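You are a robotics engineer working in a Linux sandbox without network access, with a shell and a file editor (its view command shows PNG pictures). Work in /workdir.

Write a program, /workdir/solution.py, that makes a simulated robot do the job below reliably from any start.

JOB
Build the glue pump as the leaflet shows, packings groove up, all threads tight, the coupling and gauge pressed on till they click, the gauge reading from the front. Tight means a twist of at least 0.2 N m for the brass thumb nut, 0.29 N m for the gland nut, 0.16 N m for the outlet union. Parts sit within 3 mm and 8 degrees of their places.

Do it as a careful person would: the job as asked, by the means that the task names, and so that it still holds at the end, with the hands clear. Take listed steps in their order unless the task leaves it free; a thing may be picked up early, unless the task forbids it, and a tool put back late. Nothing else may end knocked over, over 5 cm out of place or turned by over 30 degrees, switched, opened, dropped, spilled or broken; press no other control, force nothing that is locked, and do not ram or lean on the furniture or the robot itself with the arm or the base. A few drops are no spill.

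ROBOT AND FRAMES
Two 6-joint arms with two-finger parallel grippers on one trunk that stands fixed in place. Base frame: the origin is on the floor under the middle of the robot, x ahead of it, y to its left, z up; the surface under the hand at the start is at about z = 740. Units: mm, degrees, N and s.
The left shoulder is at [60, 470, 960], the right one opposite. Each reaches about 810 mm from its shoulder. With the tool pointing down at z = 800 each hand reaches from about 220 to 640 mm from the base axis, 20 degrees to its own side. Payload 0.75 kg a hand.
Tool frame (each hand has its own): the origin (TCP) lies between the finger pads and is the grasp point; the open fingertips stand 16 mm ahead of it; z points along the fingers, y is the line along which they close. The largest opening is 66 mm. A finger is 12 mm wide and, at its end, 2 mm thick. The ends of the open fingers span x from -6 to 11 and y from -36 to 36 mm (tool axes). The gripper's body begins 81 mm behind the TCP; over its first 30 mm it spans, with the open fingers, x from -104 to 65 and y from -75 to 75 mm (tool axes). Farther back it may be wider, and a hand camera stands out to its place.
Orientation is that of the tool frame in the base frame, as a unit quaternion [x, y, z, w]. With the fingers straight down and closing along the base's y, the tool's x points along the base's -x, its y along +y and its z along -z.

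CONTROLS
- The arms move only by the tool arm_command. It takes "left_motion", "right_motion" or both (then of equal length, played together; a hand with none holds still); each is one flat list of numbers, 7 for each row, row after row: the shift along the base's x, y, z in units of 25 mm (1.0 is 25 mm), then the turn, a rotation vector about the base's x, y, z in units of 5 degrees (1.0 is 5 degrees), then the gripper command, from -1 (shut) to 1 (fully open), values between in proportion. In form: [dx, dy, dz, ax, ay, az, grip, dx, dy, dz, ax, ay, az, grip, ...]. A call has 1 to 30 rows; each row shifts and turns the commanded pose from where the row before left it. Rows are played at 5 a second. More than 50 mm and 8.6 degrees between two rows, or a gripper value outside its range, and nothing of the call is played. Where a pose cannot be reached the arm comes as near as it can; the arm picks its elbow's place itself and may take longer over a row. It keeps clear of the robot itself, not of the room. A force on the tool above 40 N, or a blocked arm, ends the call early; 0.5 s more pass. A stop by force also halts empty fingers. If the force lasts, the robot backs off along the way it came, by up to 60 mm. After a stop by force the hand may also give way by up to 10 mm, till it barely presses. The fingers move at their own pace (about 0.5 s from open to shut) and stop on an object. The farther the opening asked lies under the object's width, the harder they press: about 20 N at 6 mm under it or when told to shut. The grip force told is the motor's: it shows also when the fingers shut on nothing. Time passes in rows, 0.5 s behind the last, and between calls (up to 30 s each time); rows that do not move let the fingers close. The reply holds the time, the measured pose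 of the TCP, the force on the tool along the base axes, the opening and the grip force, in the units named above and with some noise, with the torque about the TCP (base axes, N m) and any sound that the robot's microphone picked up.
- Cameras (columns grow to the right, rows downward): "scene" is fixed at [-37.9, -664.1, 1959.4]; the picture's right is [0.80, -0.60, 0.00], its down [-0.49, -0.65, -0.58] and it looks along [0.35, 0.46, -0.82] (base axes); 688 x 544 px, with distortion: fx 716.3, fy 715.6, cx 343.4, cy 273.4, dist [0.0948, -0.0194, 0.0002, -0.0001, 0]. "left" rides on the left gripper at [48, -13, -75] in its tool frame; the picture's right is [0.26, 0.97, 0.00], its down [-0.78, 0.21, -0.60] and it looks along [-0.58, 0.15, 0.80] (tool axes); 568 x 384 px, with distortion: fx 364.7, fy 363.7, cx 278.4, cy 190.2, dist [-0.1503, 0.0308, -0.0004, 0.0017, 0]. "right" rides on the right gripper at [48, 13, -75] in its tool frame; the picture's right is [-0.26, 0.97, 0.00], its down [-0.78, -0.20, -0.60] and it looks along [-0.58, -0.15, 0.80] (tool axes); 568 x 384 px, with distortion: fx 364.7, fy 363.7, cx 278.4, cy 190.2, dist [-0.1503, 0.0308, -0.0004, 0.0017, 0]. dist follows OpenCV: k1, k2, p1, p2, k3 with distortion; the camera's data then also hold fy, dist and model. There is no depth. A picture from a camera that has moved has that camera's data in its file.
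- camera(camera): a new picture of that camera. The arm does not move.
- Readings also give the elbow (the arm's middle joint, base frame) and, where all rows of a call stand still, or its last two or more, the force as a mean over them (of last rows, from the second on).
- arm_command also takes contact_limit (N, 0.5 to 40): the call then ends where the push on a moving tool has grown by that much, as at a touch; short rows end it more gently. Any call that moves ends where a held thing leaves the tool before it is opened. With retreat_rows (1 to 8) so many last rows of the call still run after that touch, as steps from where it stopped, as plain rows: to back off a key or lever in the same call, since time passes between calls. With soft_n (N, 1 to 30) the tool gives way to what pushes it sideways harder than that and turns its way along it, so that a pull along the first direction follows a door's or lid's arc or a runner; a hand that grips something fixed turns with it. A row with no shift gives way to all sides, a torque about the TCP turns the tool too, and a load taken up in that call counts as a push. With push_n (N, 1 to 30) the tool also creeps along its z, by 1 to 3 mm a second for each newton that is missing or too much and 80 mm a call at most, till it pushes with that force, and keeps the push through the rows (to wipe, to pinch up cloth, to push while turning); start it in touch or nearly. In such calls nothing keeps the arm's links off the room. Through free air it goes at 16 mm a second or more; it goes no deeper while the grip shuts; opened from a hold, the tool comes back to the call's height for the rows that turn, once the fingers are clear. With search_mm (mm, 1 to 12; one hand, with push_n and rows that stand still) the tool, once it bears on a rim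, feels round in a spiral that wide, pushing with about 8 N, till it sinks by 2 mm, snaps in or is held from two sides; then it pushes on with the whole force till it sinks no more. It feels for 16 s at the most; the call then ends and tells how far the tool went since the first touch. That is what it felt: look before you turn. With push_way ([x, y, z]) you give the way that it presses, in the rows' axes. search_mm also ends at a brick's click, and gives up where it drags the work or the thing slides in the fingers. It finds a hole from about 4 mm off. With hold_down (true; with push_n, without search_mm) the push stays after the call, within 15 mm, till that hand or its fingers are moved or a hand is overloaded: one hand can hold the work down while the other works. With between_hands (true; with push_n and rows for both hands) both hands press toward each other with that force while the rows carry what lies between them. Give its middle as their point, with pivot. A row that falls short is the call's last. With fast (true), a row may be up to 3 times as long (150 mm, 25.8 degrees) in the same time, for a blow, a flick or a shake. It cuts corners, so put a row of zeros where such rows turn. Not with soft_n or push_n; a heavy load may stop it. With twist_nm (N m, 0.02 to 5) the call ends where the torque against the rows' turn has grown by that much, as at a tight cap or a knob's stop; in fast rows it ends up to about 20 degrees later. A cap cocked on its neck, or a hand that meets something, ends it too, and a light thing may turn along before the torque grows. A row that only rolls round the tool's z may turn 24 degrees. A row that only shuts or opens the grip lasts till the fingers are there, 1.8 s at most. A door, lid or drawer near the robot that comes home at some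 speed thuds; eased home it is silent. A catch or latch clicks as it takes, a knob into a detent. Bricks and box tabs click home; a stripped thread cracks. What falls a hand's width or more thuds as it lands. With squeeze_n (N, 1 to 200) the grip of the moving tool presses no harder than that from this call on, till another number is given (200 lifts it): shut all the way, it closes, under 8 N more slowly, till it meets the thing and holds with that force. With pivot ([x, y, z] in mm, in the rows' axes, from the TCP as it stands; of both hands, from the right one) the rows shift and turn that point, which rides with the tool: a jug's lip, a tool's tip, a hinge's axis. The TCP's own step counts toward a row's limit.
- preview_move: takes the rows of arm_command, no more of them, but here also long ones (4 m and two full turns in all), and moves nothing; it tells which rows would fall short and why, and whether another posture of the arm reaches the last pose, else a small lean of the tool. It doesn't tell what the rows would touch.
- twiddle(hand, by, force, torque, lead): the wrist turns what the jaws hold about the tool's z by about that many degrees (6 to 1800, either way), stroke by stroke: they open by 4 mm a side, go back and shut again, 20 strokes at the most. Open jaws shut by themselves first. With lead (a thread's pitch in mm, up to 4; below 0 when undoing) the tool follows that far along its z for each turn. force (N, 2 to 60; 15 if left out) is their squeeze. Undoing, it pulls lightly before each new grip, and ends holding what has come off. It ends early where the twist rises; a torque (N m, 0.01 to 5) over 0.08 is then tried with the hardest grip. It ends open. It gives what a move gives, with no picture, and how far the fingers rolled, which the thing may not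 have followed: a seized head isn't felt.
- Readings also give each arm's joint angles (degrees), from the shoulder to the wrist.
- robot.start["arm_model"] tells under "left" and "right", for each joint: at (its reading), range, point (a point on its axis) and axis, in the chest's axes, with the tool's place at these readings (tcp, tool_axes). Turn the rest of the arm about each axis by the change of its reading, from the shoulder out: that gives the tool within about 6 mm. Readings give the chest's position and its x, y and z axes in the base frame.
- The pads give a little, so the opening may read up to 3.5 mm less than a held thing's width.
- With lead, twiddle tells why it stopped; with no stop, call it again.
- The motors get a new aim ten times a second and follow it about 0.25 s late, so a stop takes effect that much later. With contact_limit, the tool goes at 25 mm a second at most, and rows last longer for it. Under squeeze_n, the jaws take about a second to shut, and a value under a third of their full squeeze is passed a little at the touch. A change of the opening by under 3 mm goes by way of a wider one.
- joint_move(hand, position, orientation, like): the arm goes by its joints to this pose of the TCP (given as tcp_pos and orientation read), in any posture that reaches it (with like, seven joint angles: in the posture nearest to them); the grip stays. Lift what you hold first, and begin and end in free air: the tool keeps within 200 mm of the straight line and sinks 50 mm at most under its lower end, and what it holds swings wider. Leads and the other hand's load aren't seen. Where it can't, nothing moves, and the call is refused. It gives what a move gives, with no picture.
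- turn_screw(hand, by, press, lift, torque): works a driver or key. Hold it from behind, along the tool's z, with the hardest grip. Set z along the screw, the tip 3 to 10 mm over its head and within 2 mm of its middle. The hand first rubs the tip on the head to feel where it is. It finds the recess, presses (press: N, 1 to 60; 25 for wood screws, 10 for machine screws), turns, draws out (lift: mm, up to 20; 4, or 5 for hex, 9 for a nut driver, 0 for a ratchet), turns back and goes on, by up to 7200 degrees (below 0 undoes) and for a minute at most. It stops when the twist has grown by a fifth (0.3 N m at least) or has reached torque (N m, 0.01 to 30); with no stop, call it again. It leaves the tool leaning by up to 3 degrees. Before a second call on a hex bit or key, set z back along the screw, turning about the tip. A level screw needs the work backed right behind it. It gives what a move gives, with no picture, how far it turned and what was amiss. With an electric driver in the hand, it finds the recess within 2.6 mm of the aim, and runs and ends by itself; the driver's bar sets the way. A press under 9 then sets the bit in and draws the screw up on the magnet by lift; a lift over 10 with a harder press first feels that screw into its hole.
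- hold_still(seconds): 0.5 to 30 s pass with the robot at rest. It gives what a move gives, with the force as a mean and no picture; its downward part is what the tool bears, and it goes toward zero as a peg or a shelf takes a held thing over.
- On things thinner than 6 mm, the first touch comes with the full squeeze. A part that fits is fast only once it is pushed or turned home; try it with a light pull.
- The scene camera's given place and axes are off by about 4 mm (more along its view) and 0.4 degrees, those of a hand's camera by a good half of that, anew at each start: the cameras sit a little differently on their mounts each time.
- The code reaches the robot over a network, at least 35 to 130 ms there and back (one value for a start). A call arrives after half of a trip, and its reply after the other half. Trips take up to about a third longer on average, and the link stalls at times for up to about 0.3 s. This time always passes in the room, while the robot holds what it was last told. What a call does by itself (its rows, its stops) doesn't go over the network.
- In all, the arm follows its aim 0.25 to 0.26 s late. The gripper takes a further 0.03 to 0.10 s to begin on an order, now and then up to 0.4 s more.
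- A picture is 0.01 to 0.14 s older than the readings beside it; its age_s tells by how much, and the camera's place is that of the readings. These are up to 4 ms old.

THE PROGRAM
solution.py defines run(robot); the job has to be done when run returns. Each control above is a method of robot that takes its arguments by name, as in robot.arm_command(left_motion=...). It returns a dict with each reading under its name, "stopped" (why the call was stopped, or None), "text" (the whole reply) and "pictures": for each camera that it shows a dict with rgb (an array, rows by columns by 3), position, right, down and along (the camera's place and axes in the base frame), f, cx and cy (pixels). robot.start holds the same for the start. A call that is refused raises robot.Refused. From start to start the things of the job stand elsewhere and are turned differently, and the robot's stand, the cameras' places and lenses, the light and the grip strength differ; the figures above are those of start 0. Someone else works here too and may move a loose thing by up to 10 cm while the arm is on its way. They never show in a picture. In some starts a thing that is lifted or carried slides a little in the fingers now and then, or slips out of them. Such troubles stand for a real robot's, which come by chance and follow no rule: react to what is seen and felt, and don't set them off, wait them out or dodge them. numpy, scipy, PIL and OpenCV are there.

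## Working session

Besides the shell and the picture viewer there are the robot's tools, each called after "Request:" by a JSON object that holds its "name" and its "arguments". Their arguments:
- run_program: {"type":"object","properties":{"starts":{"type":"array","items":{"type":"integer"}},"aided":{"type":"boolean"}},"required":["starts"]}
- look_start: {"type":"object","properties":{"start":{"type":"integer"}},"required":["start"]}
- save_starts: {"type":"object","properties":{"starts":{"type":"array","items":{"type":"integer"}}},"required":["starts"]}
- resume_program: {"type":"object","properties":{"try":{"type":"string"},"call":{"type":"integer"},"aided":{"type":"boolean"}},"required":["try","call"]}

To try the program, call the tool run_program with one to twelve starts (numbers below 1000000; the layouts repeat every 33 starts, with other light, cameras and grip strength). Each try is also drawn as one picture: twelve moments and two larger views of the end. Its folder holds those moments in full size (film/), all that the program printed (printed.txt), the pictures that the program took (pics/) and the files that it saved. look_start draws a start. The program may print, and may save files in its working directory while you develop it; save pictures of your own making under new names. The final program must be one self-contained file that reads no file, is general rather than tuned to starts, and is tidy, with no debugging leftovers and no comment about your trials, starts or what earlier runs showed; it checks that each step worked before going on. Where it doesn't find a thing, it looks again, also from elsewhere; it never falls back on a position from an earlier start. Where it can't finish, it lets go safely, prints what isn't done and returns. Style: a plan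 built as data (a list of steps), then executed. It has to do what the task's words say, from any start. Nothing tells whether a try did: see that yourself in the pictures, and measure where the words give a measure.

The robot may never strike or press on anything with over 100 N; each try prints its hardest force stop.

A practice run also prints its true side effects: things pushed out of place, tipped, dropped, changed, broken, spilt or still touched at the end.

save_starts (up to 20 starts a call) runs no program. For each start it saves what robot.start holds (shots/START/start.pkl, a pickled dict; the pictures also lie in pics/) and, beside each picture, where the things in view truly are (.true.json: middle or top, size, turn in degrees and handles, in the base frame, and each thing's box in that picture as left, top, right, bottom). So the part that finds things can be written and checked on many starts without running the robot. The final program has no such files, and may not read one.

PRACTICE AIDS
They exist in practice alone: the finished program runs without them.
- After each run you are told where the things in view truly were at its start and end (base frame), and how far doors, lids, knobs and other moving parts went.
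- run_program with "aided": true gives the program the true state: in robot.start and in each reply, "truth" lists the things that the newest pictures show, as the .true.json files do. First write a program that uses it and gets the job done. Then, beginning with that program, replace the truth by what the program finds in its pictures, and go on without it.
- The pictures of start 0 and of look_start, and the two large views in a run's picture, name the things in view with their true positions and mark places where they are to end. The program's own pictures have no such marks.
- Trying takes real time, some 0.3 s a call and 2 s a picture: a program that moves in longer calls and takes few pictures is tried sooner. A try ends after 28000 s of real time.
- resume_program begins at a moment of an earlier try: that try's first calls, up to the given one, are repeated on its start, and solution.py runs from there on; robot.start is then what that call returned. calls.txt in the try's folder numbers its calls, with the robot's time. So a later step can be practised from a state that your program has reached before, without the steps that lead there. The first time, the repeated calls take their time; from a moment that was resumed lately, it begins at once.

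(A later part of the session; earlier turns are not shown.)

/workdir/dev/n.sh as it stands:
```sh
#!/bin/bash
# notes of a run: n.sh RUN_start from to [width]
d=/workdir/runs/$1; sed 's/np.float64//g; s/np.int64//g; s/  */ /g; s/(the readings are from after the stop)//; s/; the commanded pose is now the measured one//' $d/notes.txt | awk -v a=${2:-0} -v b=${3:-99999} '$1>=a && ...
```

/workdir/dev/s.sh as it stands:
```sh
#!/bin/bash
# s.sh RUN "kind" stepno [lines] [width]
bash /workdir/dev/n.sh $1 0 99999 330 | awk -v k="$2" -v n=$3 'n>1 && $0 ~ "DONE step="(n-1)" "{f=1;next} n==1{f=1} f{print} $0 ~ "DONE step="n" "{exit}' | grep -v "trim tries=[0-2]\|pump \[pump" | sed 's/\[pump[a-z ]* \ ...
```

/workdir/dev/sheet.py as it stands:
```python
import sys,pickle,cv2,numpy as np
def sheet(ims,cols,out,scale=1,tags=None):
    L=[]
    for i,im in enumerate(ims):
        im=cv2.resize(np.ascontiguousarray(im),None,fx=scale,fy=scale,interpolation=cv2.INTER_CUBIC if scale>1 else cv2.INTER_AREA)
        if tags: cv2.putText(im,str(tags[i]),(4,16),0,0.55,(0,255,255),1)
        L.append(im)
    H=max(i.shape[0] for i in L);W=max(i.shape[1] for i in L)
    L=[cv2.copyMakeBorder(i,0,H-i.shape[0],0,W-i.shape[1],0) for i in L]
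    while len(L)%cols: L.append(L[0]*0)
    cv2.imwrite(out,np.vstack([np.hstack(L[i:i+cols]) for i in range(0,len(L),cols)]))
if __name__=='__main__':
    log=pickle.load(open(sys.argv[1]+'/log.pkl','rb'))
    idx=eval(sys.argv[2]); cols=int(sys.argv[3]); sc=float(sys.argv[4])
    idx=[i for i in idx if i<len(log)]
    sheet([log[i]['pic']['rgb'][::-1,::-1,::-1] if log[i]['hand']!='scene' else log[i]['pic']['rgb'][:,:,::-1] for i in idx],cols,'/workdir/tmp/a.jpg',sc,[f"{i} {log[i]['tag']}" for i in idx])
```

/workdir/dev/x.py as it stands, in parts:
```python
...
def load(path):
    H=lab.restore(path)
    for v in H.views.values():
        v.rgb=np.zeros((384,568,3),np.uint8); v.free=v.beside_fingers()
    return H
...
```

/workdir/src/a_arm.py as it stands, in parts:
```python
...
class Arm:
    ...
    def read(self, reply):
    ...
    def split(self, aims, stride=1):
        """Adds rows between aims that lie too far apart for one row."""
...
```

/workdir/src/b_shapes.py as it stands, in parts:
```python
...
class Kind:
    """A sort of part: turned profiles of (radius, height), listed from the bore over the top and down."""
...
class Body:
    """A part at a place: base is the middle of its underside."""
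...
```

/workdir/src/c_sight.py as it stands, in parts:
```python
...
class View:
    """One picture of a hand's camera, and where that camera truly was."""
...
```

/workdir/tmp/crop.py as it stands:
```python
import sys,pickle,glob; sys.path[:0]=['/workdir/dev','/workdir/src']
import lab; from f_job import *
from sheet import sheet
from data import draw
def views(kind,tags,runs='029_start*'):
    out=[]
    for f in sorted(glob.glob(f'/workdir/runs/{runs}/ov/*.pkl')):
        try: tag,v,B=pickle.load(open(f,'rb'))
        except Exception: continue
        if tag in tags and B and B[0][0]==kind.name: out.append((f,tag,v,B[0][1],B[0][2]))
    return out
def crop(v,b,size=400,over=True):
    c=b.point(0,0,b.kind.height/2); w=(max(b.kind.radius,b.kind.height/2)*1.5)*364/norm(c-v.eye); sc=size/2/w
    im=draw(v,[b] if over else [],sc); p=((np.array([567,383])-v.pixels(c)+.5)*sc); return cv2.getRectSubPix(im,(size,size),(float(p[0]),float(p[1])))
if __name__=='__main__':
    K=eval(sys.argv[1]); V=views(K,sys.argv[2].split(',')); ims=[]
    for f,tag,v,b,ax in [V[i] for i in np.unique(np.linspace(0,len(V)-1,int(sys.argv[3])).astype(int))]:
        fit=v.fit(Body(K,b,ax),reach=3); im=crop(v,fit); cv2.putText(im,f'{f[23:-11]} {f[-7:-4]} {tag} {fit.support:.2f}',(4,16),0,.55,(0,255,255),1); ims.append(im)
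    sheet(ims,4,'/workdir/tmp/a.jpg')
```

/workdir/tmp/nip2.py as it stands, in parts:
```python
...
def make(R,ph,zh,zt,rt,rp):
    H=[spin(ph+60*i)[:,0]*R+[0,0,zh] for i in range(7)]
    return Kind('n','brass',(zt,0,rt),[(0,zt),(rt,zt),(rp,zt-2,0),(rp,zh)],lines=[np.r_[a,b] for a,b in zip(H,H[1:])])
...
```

View /workdir/tmp/a.jpg

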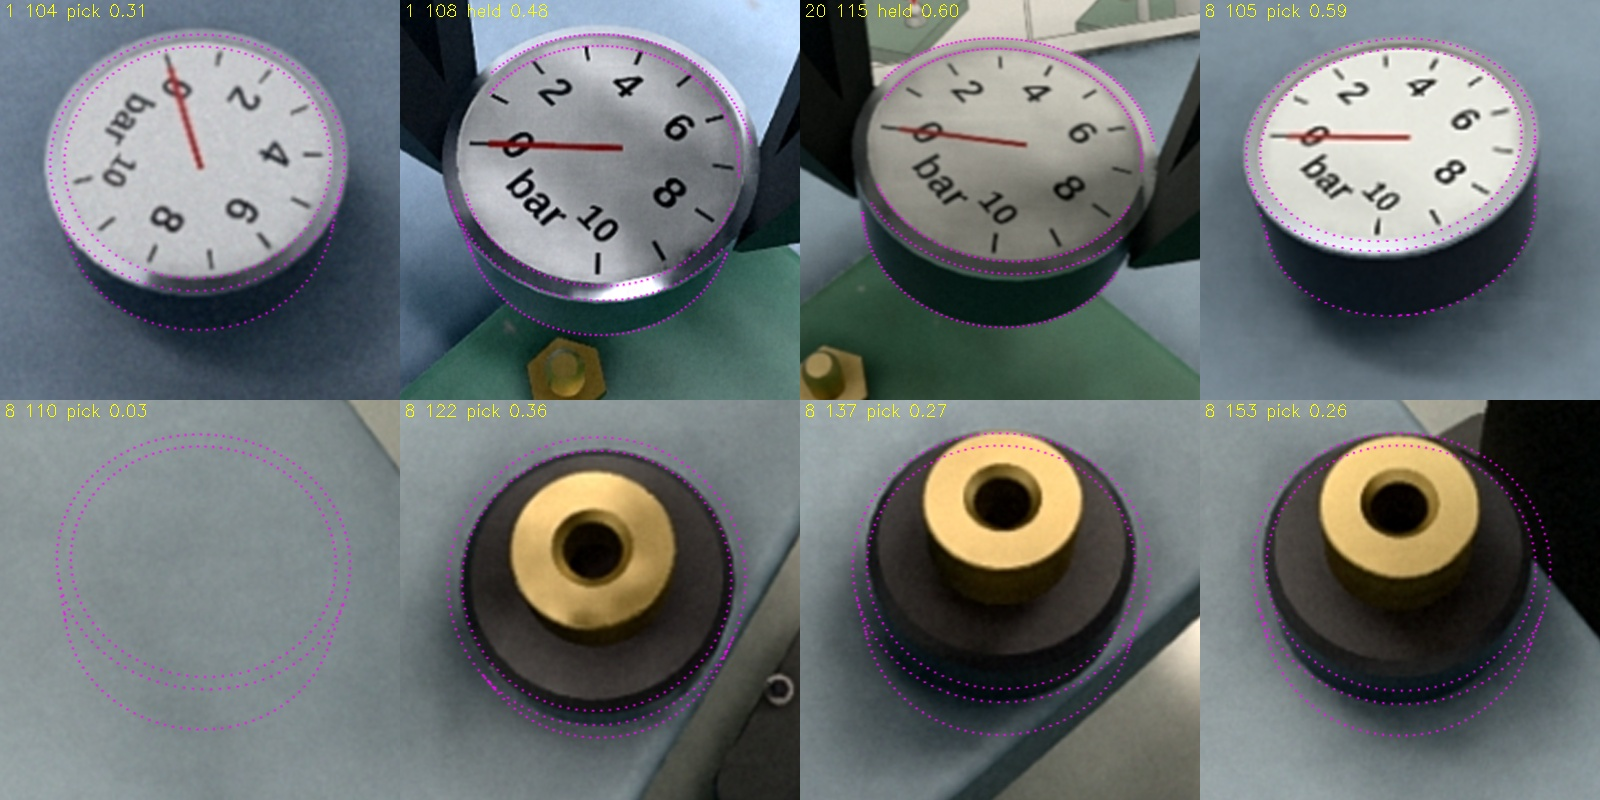

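```bash
cd /workdir; cat > tmp/refine.py <<'E'
import sys; sys.path[:0]=['/workdir/tmp']
from crop import *
def tune(K,make,p,steps,V,rounds=2):
    for f,tag,v,b,ax in V: v.__dict__['pic']=v.picture
    def score(p,show=False):
        k=make(*p); F=[v.fit(Body(k,b,ax),reach=0,doubt=(4,4,.7 if tag=='pick' else 2,.01,.01,1) if tag!='held' else (3,3,2,3,3,1)) for f,tag,v,b,ax in V]
        if show: print(' '.join(f'{x.support:.2f}' for x in F)); return F
        return np.mean([x.support for x in F])
    print('start',round(score(p),3))
    for it in range(rounds):
        for i,d in enumerate(steps):
            if d: p[i]=round(max([p[i]+k*d for k in(-2,-1,0,1,2)],key=lambda x:score(p[:i]+[x]+p[i+1:])),2)
        print(K.name,p,round(score(p),3),flush=True)
    F=score(p,True); return [crop(v,x) for (f,tag,v,b,ax),x in zip(V,F)]
View.picture=property(lambda s:s.__dict__['pic'] if 'pic' in s.__dict__ else cv2.GaussianBlur(s.rgb.astype(np.float32),(0,0),.7))
def some(K,n,ok=lambda f:True):
    V=[x for x in views(K,['pick','held']) if ok(x[0]) and x[2].fit(Body(K,x[3],x[4])).support>.28]
    return [V[i] for i in np.unique(np.linspace(0,len(V)-1,n).astype(int))]
w=sys.argv[1]
if w=='gauge': ims=tune(GAUGE,lambda a,b,c,d,e:Kind('g','white',(30,0,20),[(0,a),(b,a),(c,d),(c,e),(19.5,e-2,0),(11.5,e-2,0),(11.5,0)]),[30,20,22,28,16],[.3,.25,.25,.5,.7],some(GAUGE,10,lambda f:not('start8' in f and int(f[-7:-4])>109)))
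if w=='cyl': ims=tune(CYLINDER,lambda a,b,c,d,e,f,g:Kind('g','steel',(76,20,22),[(a,0,0),(a,76),(b,76),(b,c),(d,c),(d,e),(f,e,0),(f,g)]),[19.8,22.3,61.5,27,58,24,0],[.3,.25,.7,.3,.7,.3,0],some(CYLINDER,10))
if w=='coup': ims=tune(COUPLING,lambda a,b,c,d,e,f:Kind('g','red',(25,0,10),[(0,a),(b,a),(b,c),(d,c,0),(d,e,0),(f,e),(f,0)]),[25,10,21.3,8.5,17.4,11],[.3,.25,.6,.5,.6,.25],some(COUPLING,10))
if w=='union': ims=tune(UNION,lambda a,b,c,d,e:Kind('g','red',(29,0,15),[(0,a),(b,a),(b,c),(d,e),(d,0)]),[45,4,31.5,15,29],[.6,.3,.7,.25,.6],some(UNION,8))
sheet(ims[:4],4,f'/workdir/tmp/r_{w}.jpg')
E
for w in gauge cyl coup union; do OMP_NUM_THREADS=1 python3 tmp/refine.py $w > tmp/r_$w.txt 2>&1 & done; wait; cat tmp/r_*.txt; python3 -c "
import cv2,numpy as np
cv2.imwrite('tmp/a.jpg',np.vstack([cv2.imread(f'tmp/r_{w}.jpg') for w in 'gauge cyl coup union'.split()]))"; nproc
```

```text
start 0.64
coupling [24.4, 10.0, 21.3, 7.5, 17.4, 11.0] 0.707
coupling [24.4, 10.0, 21.3, 6.5, 17.4, 11.0] 0.707
0.68 0.74 0.79 0.52 0.71 0.65 0.75 0.68 0.75 0.79
start 0.476
cylinder [20.4, 22.05, 62.2, 27.0, 59.4, 24.0, 0] 0.536
cylinder [21.0, 22.05, 61.5, 27.0, 60.8, 24.0, 0] 0.642
0.68 0.73 0.62 0.56 0.65 0.59 0.76 0.59 0.56 0.69
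start 0.507
gauge [30.6, 20.0, 21.75, 28.5, 14.6] 0.589
gauge [30.6, 20.0, 21.75, 28.5, 14.6] 0.589
0.60 0.51 0.53 0.70 0.63 0.77 0.66 0.56 0.52 0.40
start 0.558
outlet union [45.0, 4.0, 30.8, 15.0, 29.0] 0.584
outlet union [45.0, 4.0, 30.8, 15.0, 29.0] 0.584
0.63 0.54 0.51 0.50 0.68 0.62 0.61 0.59
2
```

View /workdir/tmp/a.jpg

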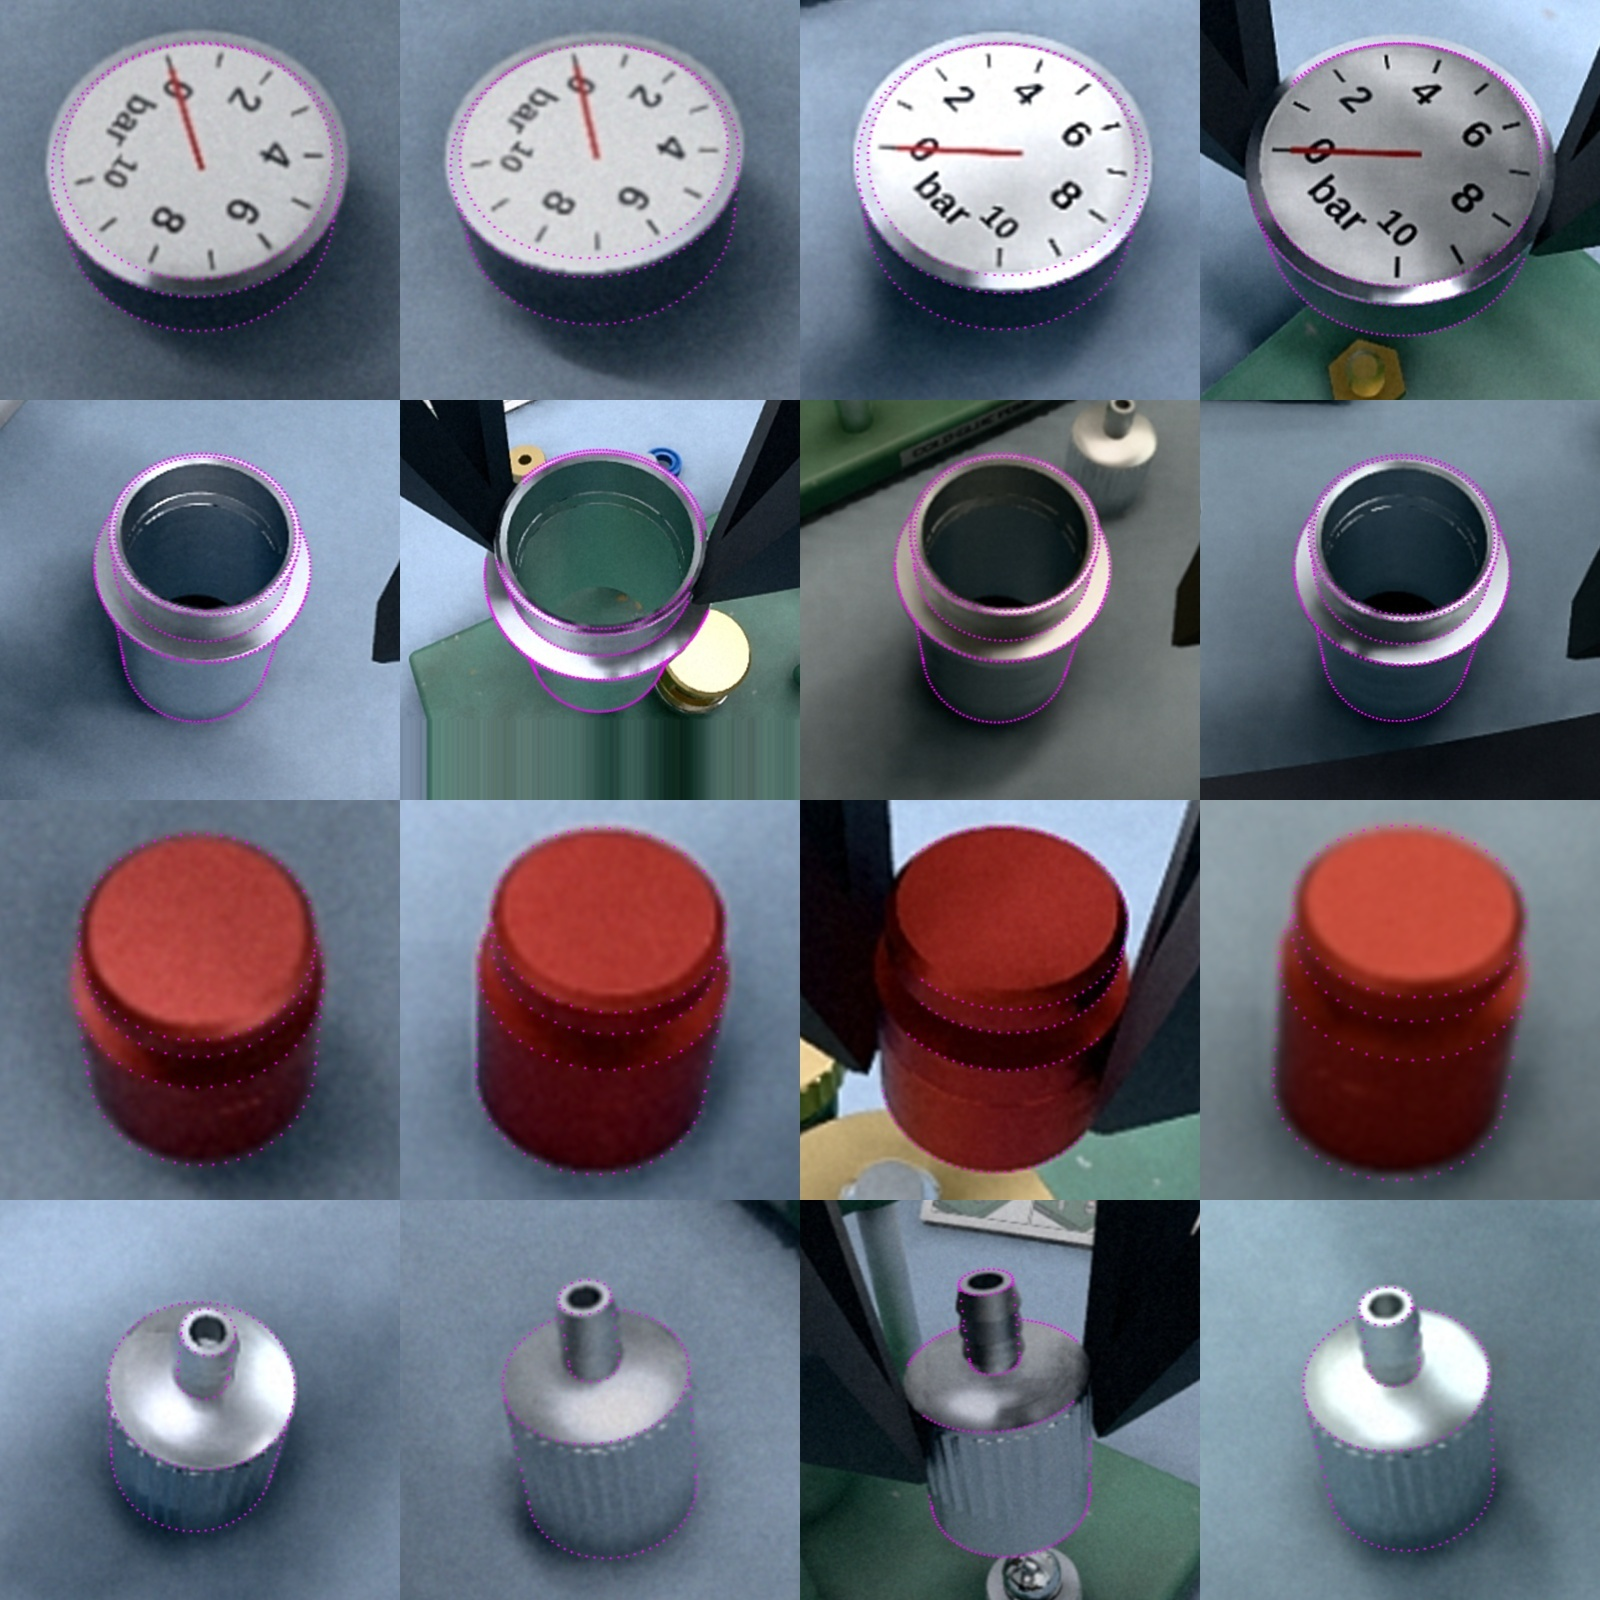

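```bash
cd /workdir; python3 - <<'E'
import json,glob
S={}
for f in glob.glob('shots/*/pics/*.true.json'):
    d=json.load(open(f))
    for t in (d if isinstance(d,list) else d['things']): S.setdefault(t['name'],set()).add(tuple(t['size']))
for k,v in S.items(): print(k,list(v)[:3])
E
ls runs/029_start1 | head -20; ls runs/029_start1/pics | head -5
python3 - <<'E'
import re
s=open('/workdir/tmp/refine.py').read()
s=s[:s.index("w=sys.argv[1]")]+'''w=sys.argv[1]
if w=='gauge': ims=tune(GAUGE,lambda a,b,c,d,e,f:Kind('g','white',(30,0,20),[(0,a),(b,a),(c,d),(c,d-2,0),(f,d-2,0),(f,e),(19.5,e-2,0),(11.5,e-2,0),(11.5,0)]),[30,20,22.4,29.5,15,22],[.2,.15,.15,.4,.7,.25],some(GAUGE,10,lambda f:not('start8' in f and int(f[-7:-4])>109)))
if w=='cyl': ims=tune(CYLINDER,lambda a,b,c,d,f:Kind('g','steel',(76,20,22),[(a,0,0),(a,76),(b,76),(b,c),(d,c),(d,c-3,0),(f,c-3,0),(f,0)]),[19.5,22,62,27,24],[.15,.12,.4,.2,.3],some(CYLINDER,10))
sheet(ims[:4],4,f'/workdir/tmp/r_{w}.jpg')
'''
open('/workdir/tmp/refine.py','w').write(s)
E
for w in gauge cyl; do OMP_NUM_THREADS=1 python3 tmp/refine.py $w > tmp/r_$w.txt 2>&1 & done; wait; cat tmp/r_gauge.txt tmp/r_cyl.txt; python3 -c "
import cv2,numpy as np
cv2.imwrite('tmp/a.jpg',np.vstack([cv2.imread(f'tmp/r_{w}.jpg') for w in 'gauge cyl'.split()]))"
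```

```text
pump foot [(244.0, 122.0, 121.0)]
ceramic valve seat [(30.0, 30.0, 16.0)]
large steel ball [(19.0, 19.0, 19.0)]
brass ball cage [(37.0, 37.0, 34.0)]
pump cylinder [(54.0, 54.0, 76.0)]
orange gasket [(55.0, 55.0, 8.0)]
pump piston [(38.0, 38.0, 101.0)]
top casting [(123.0, 110.0, 43.0)]
support ring [(26.0, 26.0, 8.0)]
blue packing [(26.0, 26.0, 8.0)]
white packing [(26.0, 26.0, 8.0)]
brass thumb nut [(27.0, 27.0, 15.0)]
gland nut [(46.0, 46.0, 22.0)]
small steel ball [(14.0, 14.0, 14.0)]
red rod coupling [(22.0, 22.0, 25.0)]
calls.txt
cp_1.pkl
cp_10.pkl
cp_11.pkl
cp_12.pkl
cp_13.pkl
cp_14.pkl
cp_15.pkl
cp_16.pkl
cp_17.pkl
cp_18.pkl
cp_19.pkl
cp_2.pkl
cp_3.pkl
cp_4.pkl
cp_5.pkl
cp_6.pkl
cp_7.pkl
cp_8.pkl
cp_9.pkl
000_left.json
000_left.png
000_right.json
000_right.png
000_scene.json
/workdir/src/b_shapes.py:21: RuntimeWarning: invalid value encountered in divide
  out = along[:, ::-1] * [-1, 1] / norm(along, axis=1)[:, None]
start 0.684
gauge [30.0, 20.0, 22.25, 29.5, 14.3, 22.0] 0.695
gauge [30.0, 20.0, 22.4, 29.5, 14.3, 22.0] 0.699
0.72 0.65 0.69 0.52 0.74 0.81 0.73 0.71 0.67 0.75
start 0.524
cylinder [19.2, 22.0, 62.8, 27.0, 23.7] 0.565
cylinder [19.2, 22.0, 62.4, 26.8, 23.4] 0.574
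0.61 0.60 0.55 0.59 0.57 0.52 0.63 0.51 0.58 0.58
```

View /workdir/tmp/a.jpg

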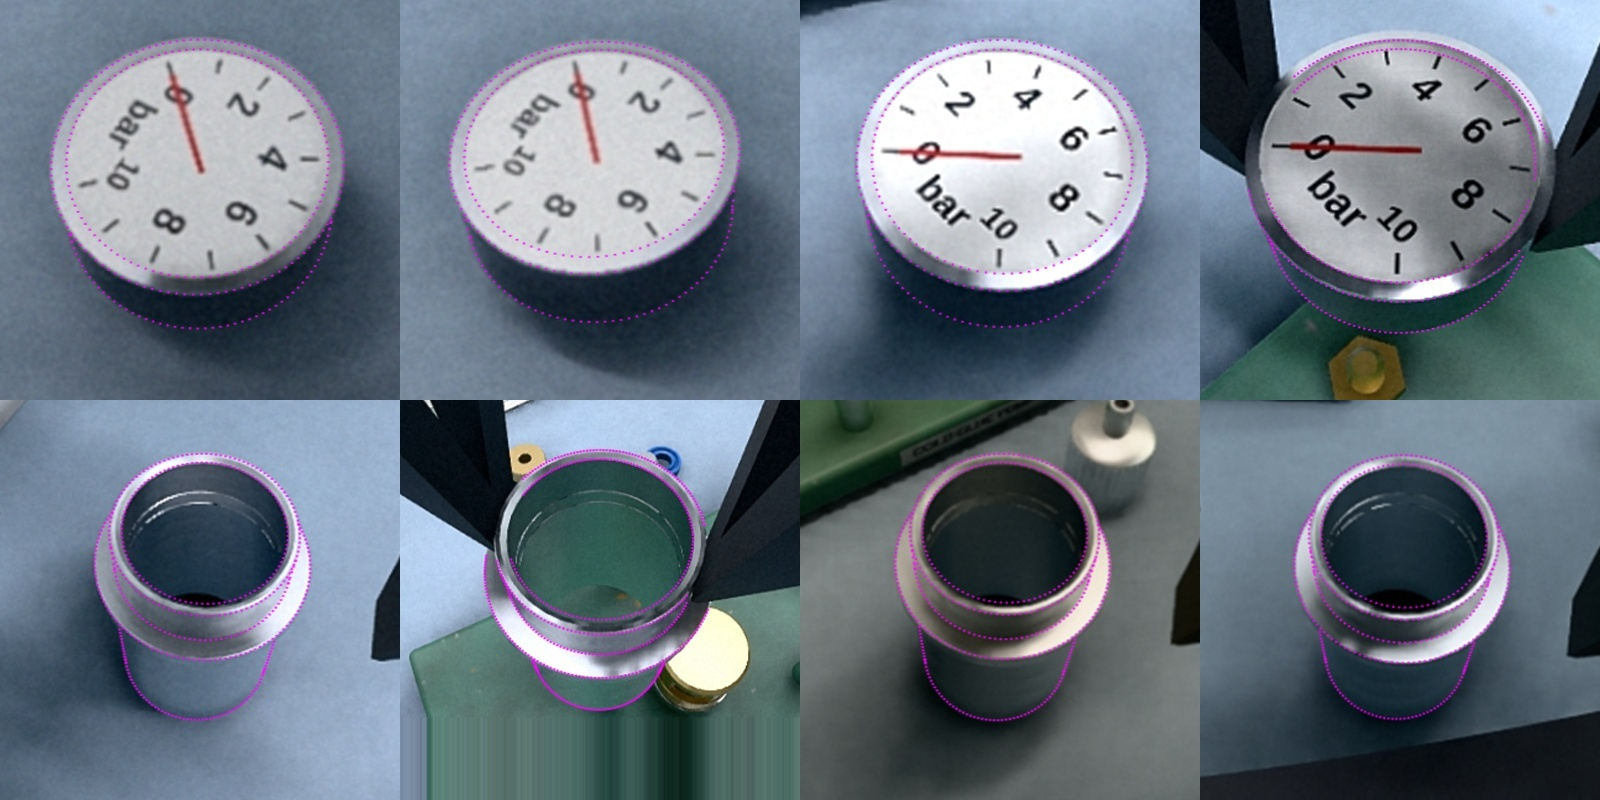

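```bash
cd /workdir; for s in 1 2 6 8 12 13 20; do echo "== $s $(grep 'inspect \[gasket' runs/029_start$s/notes.txt | sed 's/.*truth=//')"; bash dev/s.sh 029_start$s x 7 40 | grep -v "plan\|pick\|grip\|trim\|held\|aim\|insp\|DONE\|hover" | sed 's/^[0-9]* //; s/ F=.*//' | tr '\n' ';'; echo; done; bash dev/s.sh 029_start1 x 5 20; bash dev/s.sh 029_start8 x 5 20
```

```text
== 1 gasket(432,97,94 t17 y-130) #24
sunk d=[-1.2 0.0 -6.9];sunk d=[-0.6 1.3 -5.8];down d=[ 0.3 -0.1 1.2];push d=[-0.2 0.6 -0.7];
== 2 

== 6 gasket(455,80,92 t10 y-76) #27
sunk d=[ 1.3 0.6 -7.1];sunk d=[ 1.0 -0.6 -1.8];wiggled d=[ 1.0 -1.0 -2.8];wiggled d=[ 1.3 0.0 -4.9];down d=[ 2.1 0.0 14.1];push d=[1.4 0.4 7.6];wiggled d=[ 0.8 0.7 -1.0];
== 8 gasket(470,188,86 t0 y107) #24
sunk d=[-0.3 0.6 -6.6];sunk d=[ 1.1 -0.5 -1.5];wiggled d=[ 1.7 -1.7 -2.7];wiggled d=[ 1.7 -2.6 -4.2];down d=[ 5.1 -3.4 13.6];push d=[ 5.1 -3.4 13.7];wiggled d=[ 4.7 -3.0 13.6];FAILED entry truth=casting(486,188,128 t10 y-83) #33;sunk d=[-0.5 1.8 -6.9];sunk d=[ 1.0 -0.3 -4.5];down d=[0.7 0.3 2.0];push d=[-0.1 1.2 -3.2];
== 12 gasket(406,135,91 t11 y-142) #26
search s0.00 v0.00 merits=[(0.51)] #33;sunk d=[ 0.9 0.0 -6.2];sunk d=[ 0.9 0.5 -4.4];down d=[1.2 0.4 0.1];push d=[ 0.9 0.5 -1.0];
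== 13 gasket(408,117,86 t0 y86) #27

== 20 gasket(439,83,93 t15 y97) #32
sunk d=[ 1.5 -0.7 -5.6];sunk d=[ 0.0 -1.1 -3.8];down d=[ 0.4 -0.9 1.2];push d=[ 0.4 -1.0 -0.5];
159 plan kind=gasket arm=left lean=0 c0 (336), (24)) relay=None 
163 pick s0.71 v1.00 moved=[ 0.1 0.3 -0.0] yaw=-0.00 #20
168 trim tries=4 miss=[-0.0 -0.8]
171 grip opening=5.20 force=8.30 miss=[0.2 1.6 1.0]
176 held s0.69 v0.51 moved=[ 0.3 0.2 -0.8] tilt=[-0.8 0.0 -0.0] #21
176 aim Ps0.59 s0.00 v0.00 moved=[ 0.1 0.2 -1.3] yaw=0.00 #22
178 hook d=[ 2.9 1.3 -1.9] F=[ 3.6 -1.4 7.3] op=5.20
179 hook d=[ 0.6 -0.4 0.2] F=[ 16.7 -14.8 -3.7] op=5.20
180 hook d=[ 0.4 -0.8 -1.0] F=[ 18.7 -18.1 -3.1] op=5.20
186 inspect s0.38 v0.68 Ps0.47 d=[-0.6 0.3 2.1] =gasket(432,97,94 t17 y-130) #24
186 DONE step=5 clock=306.00
186 plan kind=gasket arm=left lean=0 c0 (12), (144)) relay=None 
190 pick s0.67 v1.00 moved=[ 0.0 0.6 -0.0] yaw=-0.00 #20
194 grip opening=3.30 force=8.00 miss=[ 2.8 -0.9 0.2]
199 held s0.68 v0.47 moved=[-4.0 -0.1 0.6] tilt=[-0.6 -0.2 0.0] #21
199 aim Ps0.55 s0.00 v0.00 moved=[ 0.4 -0.7 -1.5] yaw=-0.00 #22
206 trim tries=6 miss=[-0.2 -0.5]
207 hook d=[ 2.5 1.7 -2.3] F=[-19.5 12.5 -0.3] op=3.60
208 hook d=[-1.6 -0.0 -4.3] F=[ 21.6 -12.4 -2.1] op=3.60
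209 hook d=[-1.1 -0.1 -2.5] F=[ 19.5 -12.1 -0.7] op=3.60
215 inspect s0.77 v0.58 Ps0.54 d=[ 0.9 -0.4 0.5] =gasket(470,188,86 t0 y107) #24
215 DONE step=5 clock=358.40
```

```bash
cd /workdir; python3 - <<'E'
import json,glob,cv2,numpy as np,sys
sys.path[:0]=['dev']
from sheet import sheet
ims=[]
Z={}
for s in range(33):
    for f in glob.glob(f'shots/{s}/pics/*.true.json'):
        d=json.load(open(f))
        for t in (d if isinstance(d,list) else d['things']):
            Z.setdefault((t['name'],t['foot_top_z'][0]),set()).add(s)
            if t['foot_top_z'][0]>741:
                im=cv2.imread(f.replace('.true.json','.png')); b=t['box']; w=max(b[2]-b[0],6)*3
                ims.append(cv2.resize(cv2.getRectSubPix(im,(int(2*w),int(2*w)),((b[0]+b[2])/2,(b[1]+b[3])/2)),(300,300),interpolation=cv2.INTER_CUBIC)); print(s,f[-20:],t)
print({k:len(v) for k,v in Z.items()})
sheet(ims,4,'tmp/a.jpg')
E
ls runs | grep -c . ; ls runs | grep "start27"
```

```text
27 /000_scene.true.json {'name': 'small steel ball', 'centre': [226.0, 368.0, 755.0], 'size': [14.0, 14.0, 14.0], 'yaw': 52.0, 'tilt': 0, 'foot_top_z': [748.0, 762.0], 'box': [221, 330, 228, 337]}
50Traceback (most recent call last):
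  File "<stdin>", line 12, in <module>
KeyError: 'box'
```

View /workdir/tmp/a.jpg

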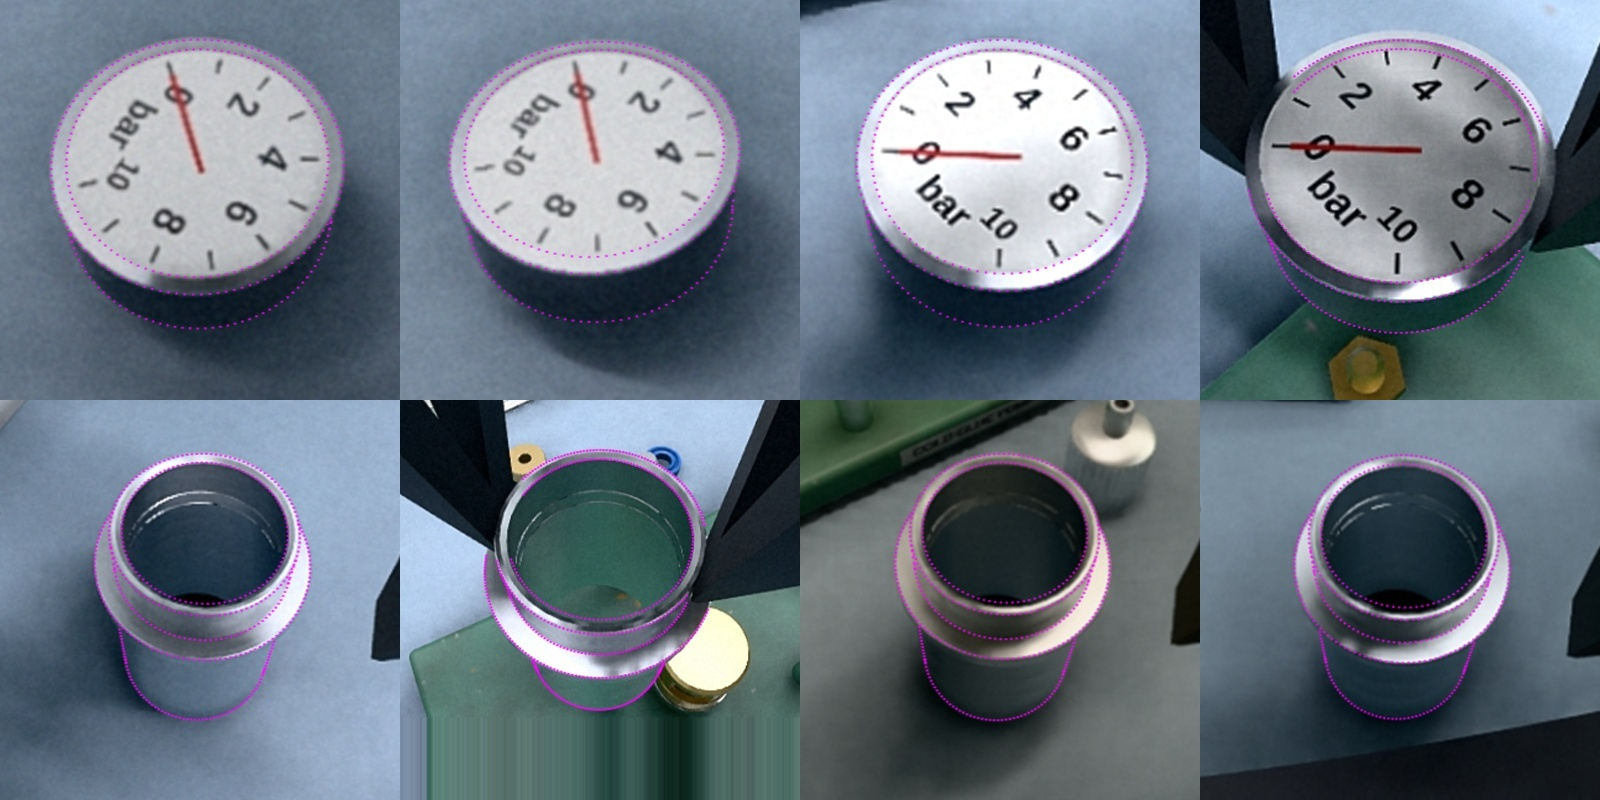

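```bash
cd /workdir; python3 - <<'E'
import json,glob,cv2,numpy as np,sys
sys.path[:0]=['dev']
from sheet import sheet
ims=[]
Z={}
for s in range(33):
    for f in glob.glob(f'shots/{s}/pics/*.true.json'):
        d=json.load(open(f))
        for t in (d if isinstance(d,list) else d['things']):
            Z.setdefault((t['name'],t['foot_top_z'][0]),set()).add(s)
            if t['foot_top_z'][0]>741 and 'box' in t:
                im=cv2.imread(f.replace('.true.json','.png')); b=t['box']; w=max(b[2]-b[0],6)*5
                ims.append(cv2.resize(cv2.getRectSubPix(im,(int(2*w),int(2*w)),((b[0]+b[2])/2,(b[1]+b[3])/2)),(400,400),interpolation=cv2.INTER_CUBIC))
print({k:len(v) for k,v in Z.items() if 'ball' in k[0] or k[1]>741})
sheet(ims,len(ims),'tmp/a.jpg')
E
ls runs | tr '\n' ' '
```

```text
{('large steel ball', 740.0): 30, ('brass ball cage', 740.0): 33, ('small steel ball', 740.0): 30, ('small steel ball', 748.0): 1}
002_start1 004_start0 005_start0 006_start0 007_start0 008_start0 009_start0 010_start0 011_start0 012_start0 013_start1 013_start5 013_start7 014_start14 014_start16 014_start19 014_start25 014_start26 014_start28 014_start3 014_start32 014_start5 014_start9 015_start19 016_start19 017_start19 018_start19 019_start19 020_start19 021_start19 022_start19 022_start3 023_start19 024_start19 024_start3 025_start19 026_start19 027_start19 028_start19 029_start1 029_start12 029_start13 029_start2 029_start20 029_start3 029_start6 029_start8 030_start8 031_start8 032_start8 
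```

View /workdir/tmp/a.jpg

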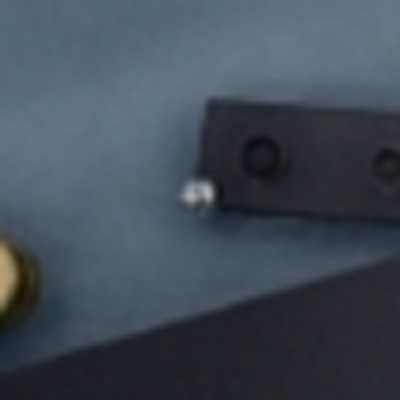

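```bash
cd /workdir; cat runs/029_start*/replies.txt | grep -o "stopped[^|]*\|heard[^|]*" | sed 's/[0-9.]\+/N/g; s/left\|right/X/g' | cut -c1-230 | sort | uniq -c | sort -rn | head -14; grep -h -B1 -A2 "left the\|leaves\|slipped" runs/029_start2/replies.txt | cut -c1-330 | head -5; grep -h "DONE step=19" runs/029*/notes.txt
```

```text
      4 stopped in row N (X hand): the held thing X the tool; the commanded pose is now the measured one
      4 stopped in row N (X hand): the force on the tool passed its limit at N N (the readings are from after the stop); the commanded pose is now the measured one
      3 heard: snap
      2 heard: thud, thud
      2 heard: thud
      2 heard: snap 
      1 heard: pop
262 arm_command {} t=499.4 left joints allow a turn about the tool's z of: [100.0, -240.0]
263 arm_command {} t=501.8 left joints allow a turn about the tool's z of: [100.0, -240.0] | stopped in row 6 (left hand): the held thing left the tool; the commanded pose is now the measured one
264 joint_move {'hand': 'left', 'position': [445.0181747213777, 645.7447781680937, 936.4070024769642], 'like': [-25.6, 16.3, 0.0, 94.7, 2.3, 69.5, -72.6], 'orientation': [0.3918914034450808, 0.9197612050020177, -0.006049065107214151, 0.020587920983185733]} t=503.5 
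265 arm_command {} t=505.7 left joints allow a turn about the tool's z of: [100.0, -240.0]
```

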